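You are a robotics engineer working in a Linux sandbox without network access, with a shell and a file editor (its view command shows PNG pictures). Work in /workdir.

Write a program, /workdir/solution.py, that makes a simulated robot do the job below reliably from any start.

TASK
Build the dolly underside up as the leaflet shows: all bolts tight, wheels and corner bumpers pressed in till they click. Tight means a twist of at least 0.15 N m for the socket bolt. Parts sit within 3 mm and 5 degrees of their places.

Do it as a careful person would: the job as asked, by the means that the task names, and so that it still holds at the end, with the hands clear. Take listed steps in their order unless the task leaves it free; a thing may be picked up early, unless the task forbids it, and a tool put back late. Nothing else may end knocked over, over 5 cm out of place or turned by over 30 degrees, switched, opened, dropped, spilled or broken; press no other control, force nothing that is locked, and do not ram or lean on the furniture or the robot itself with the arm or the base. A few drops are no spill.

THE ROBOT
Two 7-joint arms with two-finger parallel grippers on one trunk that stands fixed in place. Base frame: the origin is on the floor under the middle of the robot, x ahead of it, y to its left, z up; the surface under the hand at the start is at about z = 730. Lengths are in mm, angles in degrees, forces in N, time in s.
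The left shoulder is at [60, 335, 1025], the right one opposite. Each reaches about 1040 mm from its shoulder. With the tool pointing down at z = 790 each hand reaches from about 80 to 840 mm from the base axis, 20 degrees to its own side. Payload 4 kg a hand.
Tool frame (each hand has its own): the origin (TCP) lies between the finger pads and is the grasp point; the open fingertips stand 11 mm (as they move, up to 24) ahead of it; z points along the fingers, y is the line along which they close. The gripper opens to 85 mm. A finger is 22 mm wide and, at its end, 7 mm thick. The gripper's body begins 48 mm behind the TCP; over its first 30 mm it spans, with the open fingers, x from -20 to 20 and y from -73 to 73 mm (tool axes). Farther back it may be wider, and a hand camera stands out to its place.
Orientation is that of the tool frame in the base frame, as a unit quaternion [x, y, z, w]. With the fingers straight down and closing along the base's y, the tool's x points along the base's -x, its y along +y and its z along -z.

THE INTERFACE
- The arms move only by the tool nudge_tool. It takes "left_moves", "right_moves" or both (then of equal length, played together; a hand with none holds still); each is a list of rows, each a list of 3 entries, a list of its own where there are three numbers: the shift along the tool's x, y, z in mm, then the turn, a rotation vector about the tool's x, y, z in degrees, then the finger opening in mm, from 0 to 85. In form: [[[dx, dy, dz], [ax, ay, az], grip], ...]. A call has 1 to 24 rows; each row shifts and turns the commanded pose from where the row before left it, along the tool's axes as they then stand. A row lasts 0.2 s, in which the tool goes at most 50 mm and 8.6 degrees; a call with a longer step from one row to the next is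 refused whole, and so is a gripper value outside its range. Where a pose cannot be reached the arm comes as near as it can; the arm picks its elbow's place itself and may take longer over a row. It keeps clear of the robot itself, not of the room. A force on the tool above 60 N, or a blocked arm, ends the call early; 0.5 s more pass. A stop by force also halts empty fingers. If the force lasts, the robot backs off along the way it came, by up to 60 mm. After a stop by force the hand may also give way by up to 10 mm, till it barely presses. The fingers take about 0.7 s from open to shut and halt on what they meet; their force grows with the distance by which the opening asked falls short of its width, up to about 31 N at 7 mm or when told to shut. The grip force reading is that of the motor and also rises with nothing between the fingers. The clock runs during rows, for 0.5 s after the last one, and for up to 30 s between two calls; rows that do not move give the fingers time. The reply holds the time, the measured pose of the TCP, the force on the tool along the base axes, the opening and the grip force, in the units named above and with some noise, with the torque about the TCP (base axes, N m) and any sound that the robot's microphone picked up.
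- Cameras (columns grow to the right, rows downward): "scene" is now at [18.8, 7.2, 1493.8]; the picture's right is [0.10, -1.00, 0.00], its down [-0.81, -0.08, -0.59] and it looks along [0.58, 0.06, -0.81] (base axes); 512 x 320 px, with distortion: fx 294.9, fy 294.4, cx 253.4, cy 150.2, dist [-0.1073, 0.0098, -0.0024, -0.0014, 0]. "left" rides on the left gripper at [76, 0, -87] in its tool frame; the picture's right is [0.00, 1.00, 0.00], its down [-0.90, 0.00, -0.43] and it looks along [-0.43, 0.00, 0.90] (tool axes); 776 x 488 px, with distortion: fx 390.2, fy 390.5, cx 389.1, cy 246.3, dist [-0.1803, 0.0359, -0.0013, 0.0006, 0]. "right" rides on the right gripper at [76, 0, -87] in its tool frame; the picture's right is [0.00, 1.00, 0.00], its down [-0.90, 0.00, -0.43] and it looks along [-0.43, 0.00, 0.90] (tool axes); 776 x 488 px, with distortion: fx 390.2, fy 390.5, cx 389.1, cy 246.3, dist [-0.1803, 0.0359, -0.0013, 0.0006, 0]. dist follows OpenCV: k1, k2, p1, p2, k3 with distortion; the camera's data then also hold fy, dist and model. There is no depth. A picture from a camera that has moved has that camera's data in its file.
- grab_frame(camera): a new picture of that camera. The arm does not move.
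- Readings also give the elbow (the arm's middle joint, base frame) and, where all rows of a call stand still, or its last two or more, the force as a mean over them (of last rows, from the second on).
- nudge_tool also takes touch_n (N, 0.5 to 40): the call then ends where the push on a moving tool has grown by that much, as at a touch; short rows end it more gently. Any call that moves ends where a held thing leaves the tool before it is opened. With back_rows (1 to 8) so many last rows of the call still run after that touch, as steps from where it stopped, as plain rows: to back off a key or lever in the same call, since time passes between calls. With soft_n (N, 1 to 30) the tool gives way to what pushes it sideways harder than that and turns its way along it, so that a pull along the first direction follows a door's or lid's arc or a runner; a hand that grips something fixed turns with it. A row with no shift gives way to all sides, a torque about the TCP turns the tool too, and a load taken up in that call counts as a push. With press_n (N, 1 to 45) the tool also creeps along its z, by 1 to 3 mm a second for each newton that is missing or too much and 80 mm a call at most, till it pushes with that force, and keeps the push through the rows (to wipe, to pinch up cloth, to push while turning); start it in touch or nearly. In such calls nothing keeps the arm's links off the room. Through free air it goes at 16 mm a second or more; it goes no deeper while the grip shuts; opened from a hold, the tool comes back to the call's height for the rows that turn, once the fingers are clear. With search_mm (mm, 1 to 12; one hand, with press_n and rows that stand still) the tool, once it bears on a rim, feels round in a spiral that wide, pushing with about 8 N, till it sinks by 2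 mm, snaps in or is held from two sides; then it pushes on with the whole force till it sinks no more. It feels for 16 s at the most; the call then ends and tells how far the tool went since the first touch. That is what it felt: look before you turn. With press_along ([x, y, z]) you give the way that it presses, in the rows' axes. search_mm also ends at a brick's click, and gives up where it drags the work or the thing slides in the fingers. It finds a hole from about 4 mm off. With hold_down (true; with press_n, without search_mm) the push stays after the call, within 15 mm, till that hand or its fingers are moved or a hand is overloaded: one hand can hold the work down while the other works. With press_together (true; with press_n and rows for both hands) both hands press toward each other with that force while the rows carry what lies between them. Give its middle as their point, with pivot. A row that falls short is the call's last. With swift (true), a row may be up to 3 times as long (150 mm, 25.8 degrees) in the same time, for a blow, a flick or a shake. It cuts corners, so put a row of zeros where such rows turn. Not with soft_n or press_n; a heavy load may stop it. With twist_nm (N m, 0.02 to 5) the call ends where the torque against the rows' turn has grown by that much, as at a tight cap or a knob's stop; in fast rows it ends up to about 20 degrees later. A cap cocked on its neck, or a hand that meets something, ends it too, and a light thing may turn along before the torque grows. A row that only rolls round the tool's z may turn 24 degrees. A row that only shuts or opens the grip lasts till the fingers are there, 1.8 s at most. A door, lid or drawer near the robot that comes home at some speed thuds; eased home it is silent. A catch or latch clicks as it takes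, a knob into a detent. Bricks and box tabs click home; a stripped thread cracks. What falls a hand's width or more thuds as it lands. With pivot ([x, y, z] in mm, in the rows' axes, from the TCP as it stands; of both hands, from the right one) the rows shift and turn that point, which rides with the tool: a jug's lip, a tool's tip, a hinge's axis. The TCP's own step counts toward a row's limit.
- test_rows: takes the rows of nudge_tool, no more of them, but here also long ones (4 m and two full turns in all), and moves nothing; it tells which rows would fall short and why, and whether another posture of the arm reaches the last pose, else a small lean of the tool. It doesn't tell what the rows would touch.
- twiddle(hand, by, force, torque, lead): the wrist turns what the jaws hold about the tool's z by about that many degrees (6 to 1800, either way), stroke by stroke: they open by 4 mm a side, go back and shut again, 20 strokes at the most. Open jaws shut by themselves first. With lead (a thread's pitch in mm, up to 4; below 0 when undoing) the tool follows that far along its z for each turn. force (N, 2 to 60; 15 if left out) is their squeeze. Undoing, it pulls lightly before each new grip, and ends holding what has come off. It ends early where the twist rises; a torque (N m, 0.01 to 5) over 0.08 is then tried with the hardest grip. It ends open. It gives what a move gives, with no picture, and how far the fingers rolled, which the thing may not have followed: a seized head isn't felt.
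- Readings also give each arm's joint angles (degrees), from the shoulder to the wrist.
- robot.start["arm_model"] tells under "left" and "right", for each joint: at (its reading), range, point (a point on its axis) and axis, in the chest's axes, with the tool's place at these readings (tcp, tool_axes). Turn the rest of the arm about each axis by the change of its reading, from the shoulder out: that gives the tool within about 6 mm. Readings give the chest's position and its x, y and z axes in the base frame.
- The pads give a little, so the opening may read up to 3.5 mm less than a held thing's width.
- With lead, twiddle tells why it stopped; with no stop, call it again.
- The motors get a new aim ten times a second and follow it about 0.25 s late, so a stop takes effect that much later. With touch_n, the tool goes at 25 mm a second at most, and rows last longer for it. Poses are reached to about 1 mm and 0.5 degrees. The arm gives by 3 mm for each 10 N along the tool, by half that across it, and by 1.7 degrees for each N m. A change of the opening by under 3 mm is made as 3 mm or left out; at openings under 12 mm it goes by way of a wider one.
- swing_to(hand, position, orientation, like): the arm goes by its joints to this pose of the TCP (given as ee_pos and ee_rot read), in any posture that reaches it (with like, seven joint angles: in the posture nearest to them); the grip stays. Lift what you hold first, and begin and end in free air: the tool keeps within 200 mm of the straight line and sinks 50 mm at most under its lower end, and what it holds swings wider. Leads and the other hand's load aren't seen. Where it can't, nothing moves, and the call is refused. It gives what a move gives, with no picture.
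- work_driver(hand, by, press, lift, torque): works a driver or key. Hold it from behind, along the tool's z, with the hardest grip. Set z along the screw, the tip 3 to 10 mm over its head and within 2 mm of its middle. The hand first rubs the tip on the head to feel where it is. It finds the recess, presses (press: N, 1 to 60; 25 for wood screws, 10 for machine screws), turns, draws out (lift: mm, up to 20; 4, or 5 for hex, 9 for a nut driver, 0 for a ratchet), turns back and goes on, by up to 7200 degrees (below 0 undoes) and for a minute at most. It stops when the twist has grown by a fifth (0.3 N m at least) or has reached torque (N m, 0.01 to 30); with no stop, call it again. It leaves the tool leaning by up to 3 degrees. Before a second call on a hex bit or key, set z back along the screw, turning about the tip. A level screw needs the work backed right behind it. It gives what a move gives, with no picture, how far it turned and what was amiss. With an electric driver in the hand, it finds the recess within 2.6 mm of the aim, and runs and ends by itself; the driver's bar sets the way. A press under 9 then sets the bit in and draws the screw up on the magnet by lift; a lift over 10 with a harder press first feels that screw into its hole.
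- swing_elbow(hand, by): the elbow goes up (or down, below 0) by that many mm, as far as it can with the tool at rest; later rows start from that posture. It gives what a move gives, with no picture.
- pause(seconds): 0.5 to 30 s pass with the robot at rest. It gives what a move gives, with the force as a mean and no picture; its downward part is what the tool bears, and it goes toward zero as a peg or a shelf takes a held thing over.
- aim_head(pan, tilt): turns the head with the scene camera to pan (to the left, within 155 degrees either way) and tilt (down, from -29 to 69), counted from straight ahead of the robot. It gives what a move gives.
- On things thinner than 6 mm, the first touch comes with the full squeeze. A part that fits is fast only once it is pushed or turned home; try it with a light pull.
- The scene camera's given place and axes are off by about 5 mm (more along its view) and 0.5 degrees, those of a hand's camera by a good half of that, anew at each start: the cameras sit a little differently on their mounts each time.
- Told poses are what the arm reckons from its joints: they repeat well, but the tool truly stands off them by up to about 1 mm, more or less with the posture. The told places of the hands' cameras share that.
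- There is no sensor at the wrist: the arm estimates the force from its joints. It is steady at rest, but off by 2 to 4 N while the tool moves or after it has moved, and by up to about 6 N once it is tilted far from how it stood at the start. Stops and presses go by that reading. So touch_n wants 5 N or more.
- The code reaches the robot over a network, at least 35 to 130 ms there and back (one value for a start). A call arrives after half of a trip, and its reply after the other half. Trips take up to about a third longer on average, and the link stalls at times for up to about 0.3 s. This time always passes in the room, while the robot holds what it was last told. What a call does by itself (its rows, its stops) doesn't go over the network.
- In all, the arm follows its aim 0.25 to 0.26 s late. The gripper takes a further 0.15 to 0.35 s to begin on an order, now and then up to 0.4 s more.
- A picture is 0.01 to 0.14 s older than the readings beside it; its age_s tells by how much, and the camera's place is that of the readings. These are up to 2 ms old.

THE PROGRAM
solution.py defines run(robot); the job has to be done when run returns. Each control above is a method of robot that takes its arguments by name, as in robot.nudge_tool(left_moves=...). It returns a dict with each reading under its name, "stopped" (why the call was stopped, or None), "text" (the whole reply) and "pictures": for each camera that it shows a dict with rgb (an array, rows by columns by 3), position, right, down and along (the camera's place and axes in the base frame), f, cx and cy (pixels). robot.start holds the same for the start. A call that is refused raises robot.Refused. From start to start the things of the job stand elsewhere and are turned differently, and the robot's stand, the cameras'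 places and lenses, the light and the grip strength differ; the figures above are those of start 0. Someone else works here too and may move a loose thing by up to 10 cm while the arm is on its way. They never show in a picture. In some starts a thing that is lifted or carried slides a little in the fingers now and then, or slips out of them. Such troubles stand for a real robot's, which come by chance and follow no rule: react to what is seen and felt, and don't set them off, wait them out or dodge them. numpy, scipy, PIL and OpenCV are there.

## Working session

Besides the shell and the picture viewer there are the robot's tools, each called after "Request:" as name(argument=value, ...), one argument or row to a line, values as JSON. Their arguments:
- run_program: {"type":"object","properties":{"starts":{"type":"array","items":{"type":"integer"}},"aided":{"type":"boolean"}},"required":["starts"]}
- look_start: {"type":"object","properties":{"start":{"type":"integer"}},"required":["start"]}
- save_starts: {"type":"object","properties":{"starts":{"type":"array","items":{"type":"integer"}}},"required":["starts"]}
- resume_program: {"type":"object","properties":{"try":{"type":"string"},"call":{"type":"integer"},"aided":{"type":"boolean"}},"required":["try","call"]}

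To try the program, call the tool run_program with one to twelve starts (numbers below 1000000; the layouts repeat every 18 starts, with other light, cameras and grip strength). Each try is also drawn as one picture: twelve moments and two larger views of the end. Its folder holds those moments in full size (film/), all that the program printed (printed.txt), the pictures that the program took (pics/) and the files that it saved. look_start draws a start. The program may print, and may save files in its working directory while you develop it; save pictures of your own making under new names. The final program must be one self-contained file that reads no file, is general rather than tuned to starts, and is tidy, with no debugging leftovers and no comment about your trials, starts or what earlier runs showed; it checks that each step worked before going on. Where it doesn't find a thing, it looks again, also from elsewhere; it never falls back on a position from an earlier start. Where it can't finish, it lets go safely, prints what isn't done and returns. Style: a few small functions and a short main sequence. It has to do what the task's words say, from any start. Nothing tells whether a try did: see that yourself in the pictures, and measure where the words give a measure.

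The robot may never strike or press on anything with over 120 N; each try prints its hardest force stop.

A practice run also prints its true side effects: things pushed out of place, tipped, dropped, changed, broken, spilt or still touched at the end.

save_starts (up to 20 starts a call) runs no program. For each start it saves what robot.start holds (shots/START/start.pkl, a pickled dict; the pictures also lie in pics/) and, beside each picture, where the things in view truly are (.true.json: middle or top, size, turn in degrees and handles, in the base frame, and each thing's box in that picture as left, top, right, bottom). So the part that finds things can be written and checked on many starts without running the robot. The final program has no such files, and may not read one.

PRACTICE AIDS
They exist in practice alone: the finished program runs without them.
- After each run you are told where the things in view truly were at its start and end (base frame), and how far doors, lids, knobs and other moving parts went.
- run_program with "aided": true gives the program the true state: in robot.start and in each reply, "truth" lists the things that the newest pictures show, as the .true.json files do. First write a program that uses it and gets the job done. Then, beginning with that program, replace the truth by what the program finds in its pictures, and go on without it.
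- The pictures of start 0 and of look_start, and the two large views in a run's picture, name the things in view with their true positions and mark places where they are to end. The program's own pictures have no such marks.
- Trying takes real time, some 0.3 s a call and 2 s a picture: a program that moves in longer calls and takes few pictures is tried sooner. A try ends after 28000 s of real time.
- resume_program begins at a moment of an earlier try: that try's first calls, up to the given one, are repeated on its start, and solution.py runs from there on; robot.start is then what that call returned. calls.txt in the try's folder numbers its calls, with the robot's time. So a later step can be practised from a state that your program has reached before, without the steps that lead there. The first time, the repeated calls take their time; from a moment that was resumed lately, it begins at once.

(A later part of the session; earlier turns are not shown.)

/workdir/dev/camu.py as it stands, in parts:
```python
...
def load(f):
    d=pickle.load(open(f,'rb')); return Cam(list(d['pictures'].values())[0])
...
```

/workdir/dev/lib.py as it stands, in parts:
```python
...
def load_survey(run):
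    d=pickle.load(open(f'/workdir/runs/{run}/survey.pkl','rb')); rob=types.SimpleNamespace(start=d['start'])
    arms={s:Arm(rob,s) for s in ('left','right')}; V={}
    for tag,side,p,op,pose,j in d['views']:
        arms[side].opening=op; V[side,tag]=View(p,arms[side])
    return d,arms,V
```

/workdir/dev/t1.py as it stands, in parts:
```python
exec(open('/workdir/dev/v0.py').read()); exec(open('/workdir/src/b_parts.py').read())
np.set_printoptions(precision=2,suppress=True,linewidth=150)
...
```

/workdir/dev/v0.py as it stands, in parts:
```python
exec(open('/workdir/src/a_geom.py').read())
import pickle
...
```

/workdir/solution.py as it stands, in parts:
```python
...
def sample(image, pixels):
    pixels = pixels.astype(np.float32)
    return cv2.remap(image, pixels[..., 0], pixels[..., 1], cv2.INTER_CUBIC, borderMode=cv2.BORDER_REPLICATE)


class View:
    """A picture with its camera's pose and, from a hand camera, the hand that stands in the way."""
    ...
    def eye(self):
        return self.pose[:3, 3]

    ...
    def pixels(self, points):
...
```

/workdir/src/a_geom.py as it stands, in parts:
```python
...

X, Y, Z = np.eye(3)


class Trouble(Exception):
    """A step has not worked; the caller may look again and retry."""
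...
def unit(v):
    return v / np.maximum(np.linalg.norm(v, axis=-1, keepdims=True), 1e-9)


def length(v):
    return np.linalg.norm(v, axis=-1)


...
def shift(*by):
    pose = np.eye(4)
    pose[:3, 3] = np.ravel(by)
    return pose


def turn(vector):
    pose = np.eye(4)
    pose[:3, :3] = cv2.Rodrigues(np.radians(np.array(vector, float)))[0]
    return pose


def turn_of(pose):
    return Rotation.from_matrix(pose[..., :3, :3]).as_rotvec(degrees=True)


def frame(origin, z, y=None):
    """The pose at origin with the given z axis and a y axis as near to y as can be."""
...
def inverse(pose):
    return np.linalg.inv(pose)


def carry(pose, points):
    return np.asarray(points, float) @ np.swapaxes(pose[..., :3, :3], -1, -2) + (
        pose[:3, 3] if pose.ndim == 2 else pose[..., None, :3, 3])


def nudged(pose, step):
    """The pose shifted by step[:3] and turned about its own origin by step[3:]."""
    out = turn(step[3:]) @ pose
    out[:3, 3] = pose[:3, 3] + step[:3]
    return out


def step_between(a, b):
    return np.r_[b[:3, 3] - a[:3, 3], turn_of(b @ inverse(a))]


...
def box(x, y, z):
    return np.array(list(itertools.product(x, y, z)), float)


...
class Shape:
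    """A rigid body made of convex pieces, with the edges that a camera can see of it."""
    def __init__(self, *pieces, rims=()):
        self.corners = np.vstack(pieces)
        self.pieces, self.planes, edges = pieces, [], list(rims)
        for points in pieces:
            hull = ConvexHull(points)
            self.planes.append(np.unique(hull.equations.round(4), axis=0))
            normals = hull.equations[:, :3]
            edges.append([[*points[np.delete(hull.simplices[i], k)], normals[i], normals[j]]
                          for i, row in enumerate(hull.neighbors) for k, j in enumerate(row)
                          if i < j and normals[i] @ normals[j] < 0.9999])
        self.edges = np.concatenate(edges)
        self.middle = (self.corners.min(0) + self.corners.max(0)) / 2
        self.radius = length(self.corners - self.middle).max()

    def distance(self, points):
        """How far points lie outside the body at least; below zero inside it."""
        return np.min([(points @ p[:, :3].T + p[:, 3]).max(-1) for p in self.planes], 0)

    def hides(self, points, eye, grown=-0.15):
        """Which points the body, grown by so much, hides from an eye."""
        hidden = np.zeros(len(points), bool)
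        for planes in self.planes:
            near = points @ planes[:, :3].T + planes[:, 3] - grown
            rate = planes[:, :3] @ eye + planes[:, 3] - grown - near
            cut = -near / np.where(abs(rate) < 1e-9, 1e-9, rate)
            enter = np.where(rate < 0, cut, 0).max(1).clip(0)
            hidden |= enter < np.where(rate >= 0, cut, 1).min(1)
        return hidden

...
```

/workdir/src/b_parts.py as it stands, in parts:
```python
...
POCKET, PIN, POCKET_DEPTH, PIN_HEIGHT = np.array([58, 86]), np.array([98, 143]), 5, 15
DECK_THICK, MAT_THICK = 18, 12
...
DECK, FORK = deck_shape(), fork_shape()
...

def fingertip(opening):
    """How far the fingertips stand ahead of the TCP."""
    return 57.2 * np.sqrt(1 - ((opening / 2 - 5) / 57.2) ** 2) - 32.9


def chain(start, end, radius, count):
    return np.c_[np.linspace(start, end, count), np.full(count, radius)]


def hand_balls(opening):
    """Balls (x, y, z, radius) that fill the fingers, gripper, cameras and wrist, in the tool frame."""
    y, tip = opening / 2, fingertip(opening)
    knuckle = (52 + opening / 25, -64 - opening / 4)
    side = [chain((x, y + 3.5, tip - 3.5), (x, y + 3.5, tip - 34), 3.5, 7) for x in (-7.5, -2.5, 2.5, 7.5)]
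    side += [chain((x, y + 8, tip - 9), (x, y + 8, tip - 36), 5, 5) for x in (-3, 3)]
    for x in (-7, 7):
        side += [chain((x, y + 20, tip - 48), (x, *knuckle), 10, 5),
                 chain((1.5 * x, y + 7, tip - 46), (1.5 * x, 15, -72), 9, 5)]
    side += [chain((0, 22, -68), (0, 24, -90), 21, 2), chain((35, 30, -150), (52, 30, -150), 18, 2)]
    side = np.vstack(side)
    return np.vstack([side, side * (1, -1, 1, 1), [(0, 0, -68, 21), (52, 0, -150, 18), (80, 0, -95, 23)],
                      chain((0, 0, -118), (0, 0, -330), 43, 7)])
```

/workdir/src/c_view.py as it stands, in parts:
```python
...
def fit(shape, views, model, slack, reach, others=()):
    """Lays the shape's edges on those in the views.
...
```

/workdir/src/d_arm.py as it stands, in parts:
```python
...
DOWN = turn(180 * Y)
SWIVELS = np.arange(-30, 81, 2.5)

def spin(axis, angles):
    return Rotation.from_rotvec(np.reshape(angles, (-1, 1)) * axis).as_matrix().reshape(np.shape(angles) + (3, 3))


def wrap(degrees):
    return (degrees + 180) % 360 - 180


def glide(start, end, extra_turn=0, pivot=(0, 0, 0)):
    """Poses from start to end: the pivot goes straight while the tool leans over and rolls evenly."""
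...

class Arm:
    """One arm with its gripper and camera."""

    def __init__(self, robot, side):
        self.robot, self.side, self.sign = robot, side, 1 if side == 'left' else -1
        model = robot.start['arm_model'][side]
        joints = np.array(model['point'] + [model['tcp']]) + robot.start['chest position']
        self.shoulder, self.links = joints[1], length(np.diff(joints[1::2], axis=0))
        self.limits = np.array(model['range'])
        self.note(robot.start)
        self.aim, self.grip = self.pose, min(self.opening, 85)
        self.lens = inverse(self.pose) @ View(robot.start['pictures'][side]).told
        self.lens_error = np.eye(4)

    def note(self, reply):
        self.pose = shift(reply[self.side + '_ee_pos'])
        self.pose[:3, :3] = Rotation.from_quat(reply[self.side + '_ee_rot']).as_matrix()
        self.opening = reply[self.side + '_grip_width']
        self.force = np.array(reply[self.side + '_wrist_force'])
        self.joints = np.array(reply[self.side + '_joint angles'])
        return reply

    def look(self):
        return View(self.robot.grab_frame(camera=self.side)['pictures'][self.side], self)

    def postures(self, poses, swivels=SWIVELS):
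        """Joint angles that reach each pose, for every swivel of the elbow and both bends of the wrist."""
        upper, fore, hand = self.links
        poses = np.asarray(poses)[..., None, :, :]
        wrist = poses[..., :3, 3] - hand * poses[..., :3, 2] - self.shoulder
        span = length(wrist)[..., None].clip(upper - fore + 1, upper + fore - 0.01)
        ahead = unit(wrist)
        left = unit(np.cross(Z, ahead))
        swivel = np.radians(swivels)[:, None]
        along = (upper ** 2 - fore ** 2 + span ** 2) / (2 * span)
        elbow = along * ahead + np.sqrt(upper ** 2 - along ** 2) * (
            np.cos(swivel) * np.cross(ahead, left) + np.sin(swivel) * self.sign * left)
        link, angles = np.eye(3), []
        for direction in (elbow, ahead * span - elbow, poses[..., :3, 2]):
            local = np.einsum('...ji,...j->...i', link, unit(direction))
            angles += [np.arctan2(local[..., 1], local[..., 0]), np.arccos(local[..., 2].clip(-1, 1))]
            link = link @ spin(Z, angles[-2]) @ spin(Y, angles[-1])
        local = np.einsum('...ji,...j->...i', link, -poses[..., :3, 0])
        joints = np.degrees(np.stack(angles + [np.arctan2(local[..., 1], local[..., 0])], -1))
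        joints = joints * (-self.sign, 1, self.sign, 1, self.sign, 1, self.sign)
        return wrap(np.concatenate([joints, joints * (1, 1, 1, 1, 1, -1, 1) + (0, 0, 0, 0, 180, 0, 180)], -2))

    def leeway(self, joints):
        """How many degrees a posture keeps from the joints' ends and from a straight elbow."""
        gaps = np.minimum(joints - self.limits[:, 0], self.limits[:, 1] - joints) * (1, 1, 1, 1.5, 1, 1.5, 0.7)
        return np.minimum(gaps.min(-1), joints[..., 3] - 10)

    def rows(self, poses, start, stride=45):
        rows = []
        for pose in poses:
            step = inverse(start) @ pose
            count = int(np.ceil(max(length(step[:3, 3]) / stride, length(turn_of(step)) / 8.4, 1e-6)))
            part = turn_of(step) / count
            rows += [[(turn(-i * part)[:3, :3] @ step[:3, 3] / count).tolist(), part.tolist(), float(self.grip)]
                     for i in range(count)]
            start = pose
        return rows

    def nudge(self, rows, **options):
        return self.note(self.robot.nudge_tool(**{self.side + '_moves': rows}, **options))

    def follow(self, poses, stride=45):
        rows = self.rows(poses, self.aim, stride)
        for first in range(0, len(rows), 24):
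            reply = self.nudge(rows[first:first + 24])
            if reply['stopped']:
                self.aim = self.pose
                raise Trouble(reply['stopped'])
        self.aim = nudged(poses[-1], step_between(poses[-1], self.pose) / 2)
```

View /workdir/view/a.png

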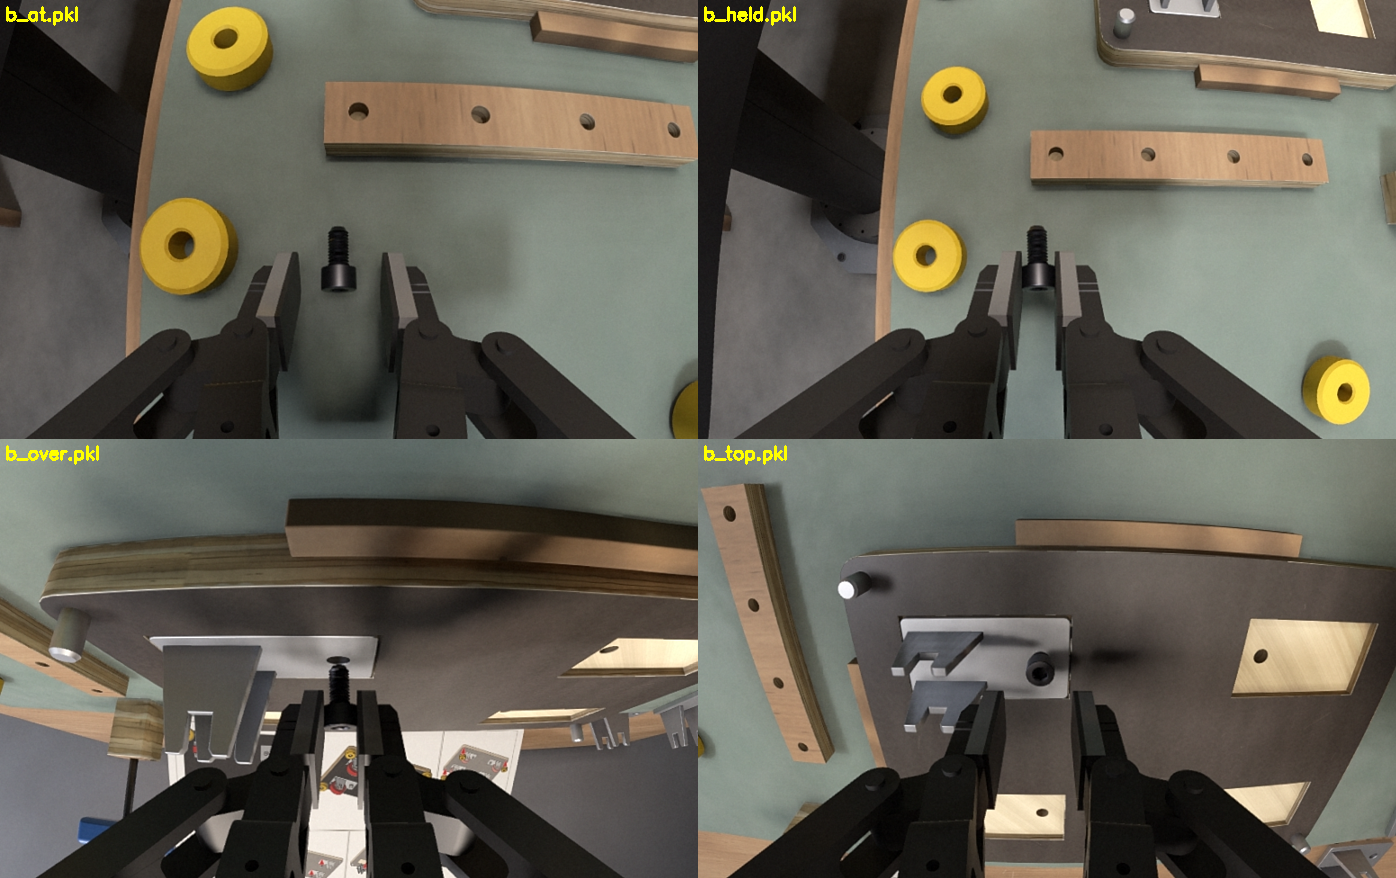

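```bash
cd /workdir; python3 - <<'E'
s=open('src/a_geom.py').read()
s=s.replace('''        self.pieces, self.planes, edges = pieces, [], list(rims)
        for points in pieces:
            hull = ConvexHull(points)
            self.planes.append(np.unique(hull.equations.round(4), axis=0))
''','''        self.pieces, self.planes, edges = pieces, [], list(rims)
        bevels = unit(np.delete(box(*[(-1, 0, 1)] * 3), 13, 0))
        for points in pieces:
            hull = ConvexHull(points)
            planes = np.vstack([hull.equations, np.c_[bevels, -(points @ bevels.T).max(0)]])
            self.planes.append(np.unique(planes.round(4), axis=0))
''')
a=s.index('    def distance(self'); b=s.index('    def hides')
s=s[:a]+'''    def gaps(self, centres, radii):
        """How far balls stay clear of the body, up to WIDE; below zero where they cut into it."""
        gaps = np.full(len(centres), WIDE)
        for points, planes in zip(self.pieces, self.planes):
            near = np.maximum(points.min(0) - centres, centres - points.max(0)).max(1) - radii < gaps
            gaps[near] = np.minimum(gaps[near], (centres[near] @ planes[:, :3].T + planes[:, 3]).max(1) - radii[near])
        return gaps

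'''+s[b:]
s=s.replace("X, Y, Z = np.eye(3)\n","X, Y, Z = np.eye(3)\nWIDE = 20.0\n")
s=s.replace('''def turn(vector):
    pose = np.eye(4)
    pose[:3, :3] = cv2.Rodrigues(np.radians(np.array(vector, float)))[0]
    return pose
''','''def turn(vector):
    pose = np.eye(4)
    pose[:3, :3] = cv2.Rodrigues(np.radians(np.array(vector, float)))[0]
    return pose


def raised(pose, height):
    return shift(height * Z) @ pose
''')
s+='''

class Thing:
    """A shape at a pose; blur is how far off that may be."""

    def __init__(self, shape, pose, blur=0.8):
        self.shape, self.pose, self.blur = shape, pose, blur

    @property
    def middle(self):
        return carry(self.pose, self.shape.middle)
'''
open('src/a_geom.py','w').write(s)

s=open('src/b_parts.py').read()
s=s.replace('''

def fingertip(''','''
TABLE_TOP, MAT_TOP = -DECK_THICK - MAT_THICK, -DECK_THICK
TABLE = Shape(box((-240, 500), (-650, 650), (-70, TABLE_TOP)), box((-225, 145), (-450, 450), (TABLE_TOP, MAT_TOP)))
JIG = Shape(box((-122, 122), (-70, 70), (MAT_TOP, -8)), box((-50, 50), (-167, 167), (MAT_TOP, -8)),
            box((-148, 22), (-228.5, -202), (MAT_TOP, -4)), box((79, 111), (-251, -219), (MAT_TOP, 80)),
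            box((80, 110), (-282, -188), (75, 108)),
            *[box((x - 11, x + 11), (y, y + 7), (MAT_TOP, -13)) for x in (-140, -68, 4, 76) for y in (363, 400)])
LEAFLET = Shape(np.vstack([box((150, 400), (-300, 230), [TABLE_TOP]), box((220, 400), (-300, 230), [260])]))


def fingertip(''')
a=s.index('def hand_balls')
s=s[:a]+'''def hand_balls(opening):
    """Balls (x, y, z, radius) that fill the fingers, gripper, cameras and wrist, in the tool frame."""
    y, tip = opening / 2, fingertip(opening)
    knuckle = (54 + opening / 25, -64 - opening / 4)
    side = [chain((x, y + 3.5, tip - 3.5), (x, y + 3.5, tip - 34), 3.5, 7) for x in (-7.5, -2.5, 2.5, 7.5)]
    side += [chain((x, y + 1, tip - 1), (x, y + 6, tip - 1), 1, 2) for x in (-10, 10)]
    side += [chain((x, y + 9, tip - 10), (x, y + 11, tip - 36), 5, 5) for x in (-3, 3)]
    for x in (-7, 7):
        side += [chain((x, y + 21, tip - 48), (x, *knuckle), 12, 5),
                 chain((1.5 * x, y + 7, tip - 46), (1.5 * x, 15, -72), 9, 5)]
    side += [chain((0, 22, -68), (0, 24, -90), 23, 2), chain((35, 30, -150), (52, 30, -150), 20, 2)]
    side = np.vstack(side)
    return np.vstack([side, side * (1, -1, 1, 1), [(0, 0, -70, 22), (52, 0, -150, 20), (80, 0, -95, 25)],
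                      chain((0, 0, -118), (0, 0, -330), 45, 7)])
'''
open('src/b_parts.py','w').write(s)

s=open('src/d_arm.py').read()
s=s.replace("SWIVELS = np.arange(-30, 81, 2.5)","SWIVELS = np.array([30, 20, 40, 10, 50])")
a=s.index('class Arm')
s=s[:a]+'''class Arm:
    """One arm with its gripper and camera."""

    def __init__(self, robot, side):
        self.robot, self.side, self.sign = robot, side, 1 if side == 'left' else -1
        model = robot.start['arm_model'][side]
        joints = np.array(model['point'] + [model['tcp']]) + robot.start['chest position']
        self.shoulder, self.links = joints[1], length(np.diff(joints[1::2], axis=0))
        self.limits = np.array(model['range'])
        self.note(robot.start)
        self.grip = min(self.opening, 85)
        self.lens = inverse(self.pose) @ View(robot.start['pictures'][side]).told
        self.lens_error = np.eye(4)

    def note(self, reply):
        self.pose = shift(reply[self.side + '_ee_pos'])
        self.pose[:3, :3] = Rotation.from_quat(reply[self.side + '_ee_rot']).as_matrix()
        self.opening = reply[self.side + '_grip_width']
        self.joints = np.array(reply[self.side + '_joint angles'])
        return reply

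    def look(self):
        view = View(self.robot.grab_frame(camera=self.side)['pictures'][self.side], self)
        self.pose = view.tool
        return view

    def postures(self, poses):
        """The joint angles that reach each pose, one set for every swivel of the elbow."""
        upper, fore, hand = self.links
        poses = np.asarray(poses)[..., None, :, :]
        wrist = poses[..., :3, 3] - hand * poses[..., :3, 2] - self.shoulder
        span = length(wrist)[..., None].clip(abs(upper - fore) + 1, upper + fore - 0.01)
        ahead = unit(wrist)
        left = unit(np.cross(Z, ahead))
        swivel = np.radians(SWIVELS)[:, None]
        along = (upper ** 2 - fore ** 2 + span ** 2) / (2 * span)
        elbow = along * ahead + np.sqrt(upper ** 2 - along ** 2) * (
            np.cos(swivel) * np.cross(ahead, left) + np.sin(swivel) * self.sign * left)
        link, angles = np.eye(3), []
        for direction in (elbow, ahead * span - elbow, poses[..., :3, 2]):
            local = np.einsum('...ji,...j->...i', link, unit(direction))
            angles += [np.arctan2(local[..., 1], local[..., 0]), np.arccos(local[..., 2].clip(-1, 1))]
            link = link @ spin(Z, angles[-2]) @ spin(Y, angles[-1])
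        local = np.einsum('...ji,...j->...i', link, -poses[..., :3, 0])
        joints = np.degrees(np.stack(angles + [np.arctan2(local[..., 1], local[..., 0])], -1))
        return joints * (-self.sign, 1, self.sign, 1, self.sign, 1, self.sign)

    def posture(self, poses):
        """The easiest joint angles for each pose, and by how many degrees they keep from any end or straight joint."""
        joints = self.postures(poses)
        gaps = np.minimum(joints - self.limits[:, 0], self.limits[:, 1] - joints)
        gaps = np.minimum(gaps.min(-1), np.minimum(joints[..., 3] - 12, joints[..., 5] - 5)) - abs(SWIVELS - 30) / 4
        best = np.minimum(gaps, 25).argmax(-1)[..., None, None]
        return np.take_along_axis(joints, best, -2)[..., 0, :], gaps.max(-1)

    def rows(self, poses, stride=45, turning=8.4):
        rows, start = [], self.pose
        for pose in poses:
            step = inverse(start) @ pose
            count = int(np.ceil(max(length(step[:3, 3]) / stride, length(turn_of(step)) / turning, 1e-6)))
            part = turn_of(step) / count
            rows += [[(turn(-i * part)[:3, :3] @ step[:3, 3] / count).tolist(), part.tolist(), float(self.grip)]
                     for i in range(count)]
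            start = pose
        return rows

    def still(self, count=1):
        return [[[0, 0, 0], [0, 0, 0], float(self.grip)]] * count

    def nudge(self, rows, **options):
        return self.note(self.robot.nudge_tool(**{self.side + '_moves': rows}, **options))

    def follow(self, *poses, stride=45):
        rows = self.rows(poses, stride) + self.still()
        for first in range(0, len(rows), 24):
            stopped = self.nudge(rows[first:first + 24])['stopped']
            if stopped:
                raise Trouble(stopped)

    def can_follow(self, poses):
        rows = self.rows(poses[::-1][::len(poses) // 20 + 1][::-1], 1000, 90)
        return 'fall short' not in self.robot.test_rows(**{self.side + '_moves': rows})['text']

    def swing(self, pose):
        try:
            self.note(self.robot.swing_to(hand=self.side, position=pose[:3, 3].tolist(), like=self.posture(pose)[0].tolist(),
                                          orientation=Rotation.from_matrix(pose[:3, :3]).as_quat().tolist()))
        except self.robot.Refused as refusal:
            raise Trouble(refusal)

    def set_grip(self, opening):
        self.grip = opening
        self.nudge(self.still())

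    def at(self, pose):
        miss = step_between(self.pose, pose)
        return length(miss[:3]) < 8 and length(miss[3:]) < 3

    def route(self, goal, height):
        """Up to a height, across and down to the goal, rolling the way that the last joint has room for."""
        start, end = (raised(pose, height - pose[2, 3]) for pose in (self.pose, goal))
        rolls = self.postures([start] + glide(start, end))[:, 0, 6]
        missing = self.posture(goal)[0][6] - self.joints[6] - wrap(np.diff(rolls)).sum()
        return [start] + glide(start, end, 360 * self.sign * round(missing / 360)) + [goal]
'''
open('src/d_arm.py','w').write(s)
E
cat > src/e_bench.py <<'E'


# ---------------------------------------------------------------- the bench and the way across it

DECK_LEVEL = 760
TRUNK = Thing(Shape(box((-200, 130), (-420, 420), (600, 1150))), np.eye(4))


def find_deck(view):
    """A first guess of the deck's pose from the head camera: four light pockets in a dark face."""
    def grid(half):
        return np.stack(np.meshgrid(*[np.arange(-half, half + 1, 4)] * 2, [0], indexing='ij'), -1)[:, :, 0]

    ground, best = grid(500) + (600, 0, DECK_LEVEL), (-np.inf,)
    light = np.log(np.maximum(sample(view.colours, view.pixels(ground))[..., 0], 0) + 15)
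    for yaw in range(-45, 46, 3):
        spots = abs(carry(turn(-yaw * Z), grid(200)))[..., :2]
        pockets, face = (abs(spots - POCKET) < (22, 41)).all(-1), (spots < (106, 150)).all(-1)
        pattern = ((pockets - pockets.sum() / face.sum()) * face).astype(np.float32)
        scores = cv2.matchTemplate(light, pattern, cv2.TM_CCORR) / np.square(pattern).sum()
        if scores.max() > best[0]:
            best = scores.max(), shift(ground.reshape(-1, 3)[np.ravel_multi_index(
                np.unravel_index(scores.argmax(), scores.shape), ground.shape[:2])] + (200, 200, 0)) @ turn(yaw * Z)
    if best[0] < 0.4:
        raise Trouble('the deck is not in sight')
    return best[1]


def calibrate(arm, deck, views):
    """Finds the deck and how the arm's camera sits on its mount, from views of the deck."""
    def model(step, view):
        return view.pose @ inverse(view.pose @ nudged(np.eye(4), step[6:])) @ nudged(deck, step[:6])

    for reach in (16, 6, 2):
        level = 20 if reach > 6 else 5
        step, match = fit(DECK, views, model, [20, 20, level, 0.3, 0.3, 5, 3, 3, 6, 0.4, 0.4, 0.4], reach)
        deck, arm.lens_error = nudged(deck, step[:6]), arm.lens_error @ nudged(np.eye(4), step[6:])
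        for view in views:
            view.pose = view.told @ arm.lens_error
    return deck, match


class Bench:
    """What is known to stand on the table."""

    def __init__(self, robot):
        self.robot, self.arms = robot, [Arm(robot, side) for side in ('left', 'right')]
        self.deck, self.loose, self.fitted = None, [], {}

    def things(self, *without):
        fixed = [Thing(shape, self.deck.pose) for shape in (TABLE, JIG, LEAFLET)] + [self.deck, TRUNK]
        return [thing for thing in fixed + self.loose + list(self.fitted.values()) if thing not in without]

    def room(self, poses, balls, things):
        """How far the balls, carried by each pose, stay clear of the things."""
        centres = carry(np.array(poses), balls[:, :3])
        gaps, radii = np.full(centres.shape[:2], WIDE), np.broadcast_to(balls[:, 3], centres.shape[:2])
        for thing in things:
            corners = carry(thing.pose, thing.shape.corners)
            near = centres[..., 2] - radii < corners[:, 2].max() + WIDE
            near &= (gaps.min(1) > -3)[:, None]
            near[near] = np.maximum(corners.min(0) - centres[near], centres[near] - corners.max(0)).max(1) < radii[near] + WIDE
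            gaps[near] = np.minimum(gaps[near], thing.shape.gaps(carry(inverse(thing.pose), centres[near]), radii[near]))
        return gaps.min(1)

    def parking(self, arm):
        return shift(400, 500 * arm.sign, 1030) @ DOWN

    def travel(self, arm, goal, load=None):
        """Takes the tool to a goal by the lowest way that is free. load is a held thing, posed in the tool frame."""
        for other in self.arms:
            if other is not arm and not other.at(self.parking(other)) and self.deck:
                self.move(other, self.parking(other))
        self.move(arm, goal, load)

    def move(self, arm, goal, load=None):
        balls = hand_balls(max(arm.grip, arm.opening))
        if load:
            balls = np.vstack([balls, np.pad(carry(load.pose, load.shape.corners), ((0, 0), (0, 1)))])
        for height in max(arm.pose[2, 3], goal[2, 3]) + np.arange(0, 250, 25):
            route = arm.route(goal, height)
            gaps = self.room(route, balls, self.things())
            if gaps[:-1].min() >= min(12, gaps[[0, -1]].min() - 1) and gaps[0] > 0:
                if arm.can_follow(route):
                    arm.follow(*route)
                break
        if not arm.at(goal):
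            print('SWING', arm.side, arm.joints, arm.posture(goal), goal[:3, 3])
            high = self.deck.pose[2, 3] + 200
            arm.follow(raised(arm.pose, max(high - arm.pose[2, 3], 0)))
            arm.swing(raised(goal, max(high - goal[2, 3], 0)))
            arm.follow(goal)
E
cat > dev/e9.py <<'E'


import pickle
np.set_printoptions(precision=1,suppress=True,linewidth=170)
def run(robot):
    B=Bench(robot); out={'start':robot.start,'views':[]}
    def shot(a,tag):
        p=robot.grab_frame(camera=a.side)['pictures'][a.side]; out['views'].append((tag,a.side,p,a.opening,a.pose,a.joints))
        print(tag,a.side,a.joints,np.round(a.posture(a.pose)[0]-a.joints),round(float(a.posture(a.pose)[1])),file=log)
        return View(p,a)
    log=open('log.txt','w')
    for a in B.arms: a.swing(B.parking(a))
    out['scene']=robot.grab_frame(camera='scene')['pictures']['scene']
    D=find_deck(View(out['scene'])); B.deck=Thing(DECK,D)
    for a in B.arms:
        V=[]
        for i,(x,y,z,yaw,lean) in enumerate([(-150,430,270,0,0),(-30,350,260,0,-15),(-130,230,270,0,0),(-110,40,230,0,0),(-70,0,130,0,-30),(-20,40,170,80,20),(-20,20,160,160,25)]):
            B.travel(a,D@shift(x,y*a.sign,z)@turn(Z*yaw*a.sign)@DOWN@turn(Y*lean)); V.append(shot(a,i))
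        D,m=calibrate(a,D,V[2:]); B.deck.pose=D
        a.grip=0; B.travel(a,D@shift(-20,20*a.sign,30)@turn(Z*90*a.sign)@DOWN); 
        r=a.nudge(a.rows([raised(a.pose,-12)],1),touch_n=6); r=a.note(robot.pause(seconds=.6))
        print(a.side,D[:3,3],round(m,2),step_between(np.eye(4),a.lens_error),'touch',round(a.pose[2,3]-fingertip(0),1),r[a.side+'_wrist_force'][2])
        out['touch',a.side]=a.pose[2,3]-fingertip(0)
        a.follow(raised(a.pose,100)); a.grip=85
    pickle.dump(out,open('survey.pkl','wb'))
E
cat src/*.py dev/e9.py > solution.py; python3 -c "
exec(open('dev/lib.py').read())
d,arms,V=load_survey('011_start1'); D=find_deck(View(d['scene'])); print(D[:3,3],turn_of(D))
B=Bench(types.SimpleNamespace(start=d['start'])); B.deck=Thing(DECK,D)
for c in ((685,100),(485,150),(485,0),(685,150)):
  for a in B.arms:
    P=[shift(*c,760)@shift(x,y*a.sign,z)@turn(Z*yaw*a.sign)@DOWN@turn(Y*lean) for (x,y,z,yaw,lean) in [(-150,430,270,0,0),(-30,350,260,0,-15),(-130,230,270,0,0),(-110,40,230,0,0),(-70,0,130,0,-30),(-20,40,170,80,20),(-20,20,160,160,25)]]
    B.deck.pose=shift(*c,760); print(c,a.side,a.posture(P)[1],B.room(P,hand_balls(85),B.things()))
t=time.time(); r=a.route(P[-1],1000); print(len(r),B.room(r,hand_balls(85),B.things()),time.time()-t, a.links)
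"
```

```text
[672. 116. 760.] [0. 0. 0.]
(685, 100) left [ 5.58  8.12 21.3  34.21 43.45 40.24 45.63] [20. 20. 20. 20. 20. 20. 20.]
(685, 100) right [22.43 30.99 30.34 20.65 54.69 14.19 49.6 ] [20. 20. 20. 20. 20. 20. 20.]
(485, 150) left [22.54 10.76 26.26 37.56 11.18 42.88 20.4 ] [20. 20. 20. 20. 20. 20. 20.]
(485, 150) right [33.4  39.42 39.91 35.58 52.11 50.42 52.67] [20. 20. 20. 20. 20. 20. 20.]
(485, 0) left [16.24 30.53 37.85 44.58 31.6  46.45 34.76] [20. 20. 20. 20. 20. 20. 20.]
(485, 0) right [16.19 30.47 37.86 44.59 31.57 46.46 34.75] [20. 20. 20. 20. 20. 20. 20.]
(685, 150) left [11.    2.3  16.65 30.62 38.8  39.61 43.61] [20. 20. 20. 20. 20. 20. 20.]
(685, 150) right [ 26.7   33.27  28.22  -9.47  46.44 -11.4   39.31] [20. 20. 20. 20. 20. 20. 20.]
13 [20. 20. 20. 20. 20. 20. 20. 20. 20. 20. 20. 20. 20.] 0.0026502609252929688 [420.78 314.38 309.5 ]
```

```bash
cd /workdir; sed -i 's/return shift(400, 500 \* arm.sign, 1030) @ DOWN/return shift(400, 500 * arm.sign, 1030) @ turn(40 * arm.sign * Z) @ DOWN/' src/e_bench.py
sed -i 's/\[(-150,430,270,0,0).*(-20,20,160,160,25)\]/[(-120,400,270,20,0),(-20,330,260,25,-15),(-130,220,270,10,0),(-110,50,180,0,-5),(-70,0,130,0,-30),(-40,70,140,75,25),(-20,20,160,160,25)]/; s/D@shift(-20,20\*a.sign,30)@turn(Z\*90\*a.sign)/D@shift(-80,20*a.sign,30)@turn(Z*90*a.sign)/' dev/e9.py; cat src/*.py dev/e9.py > solution.py
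```

```text
(no output)
```

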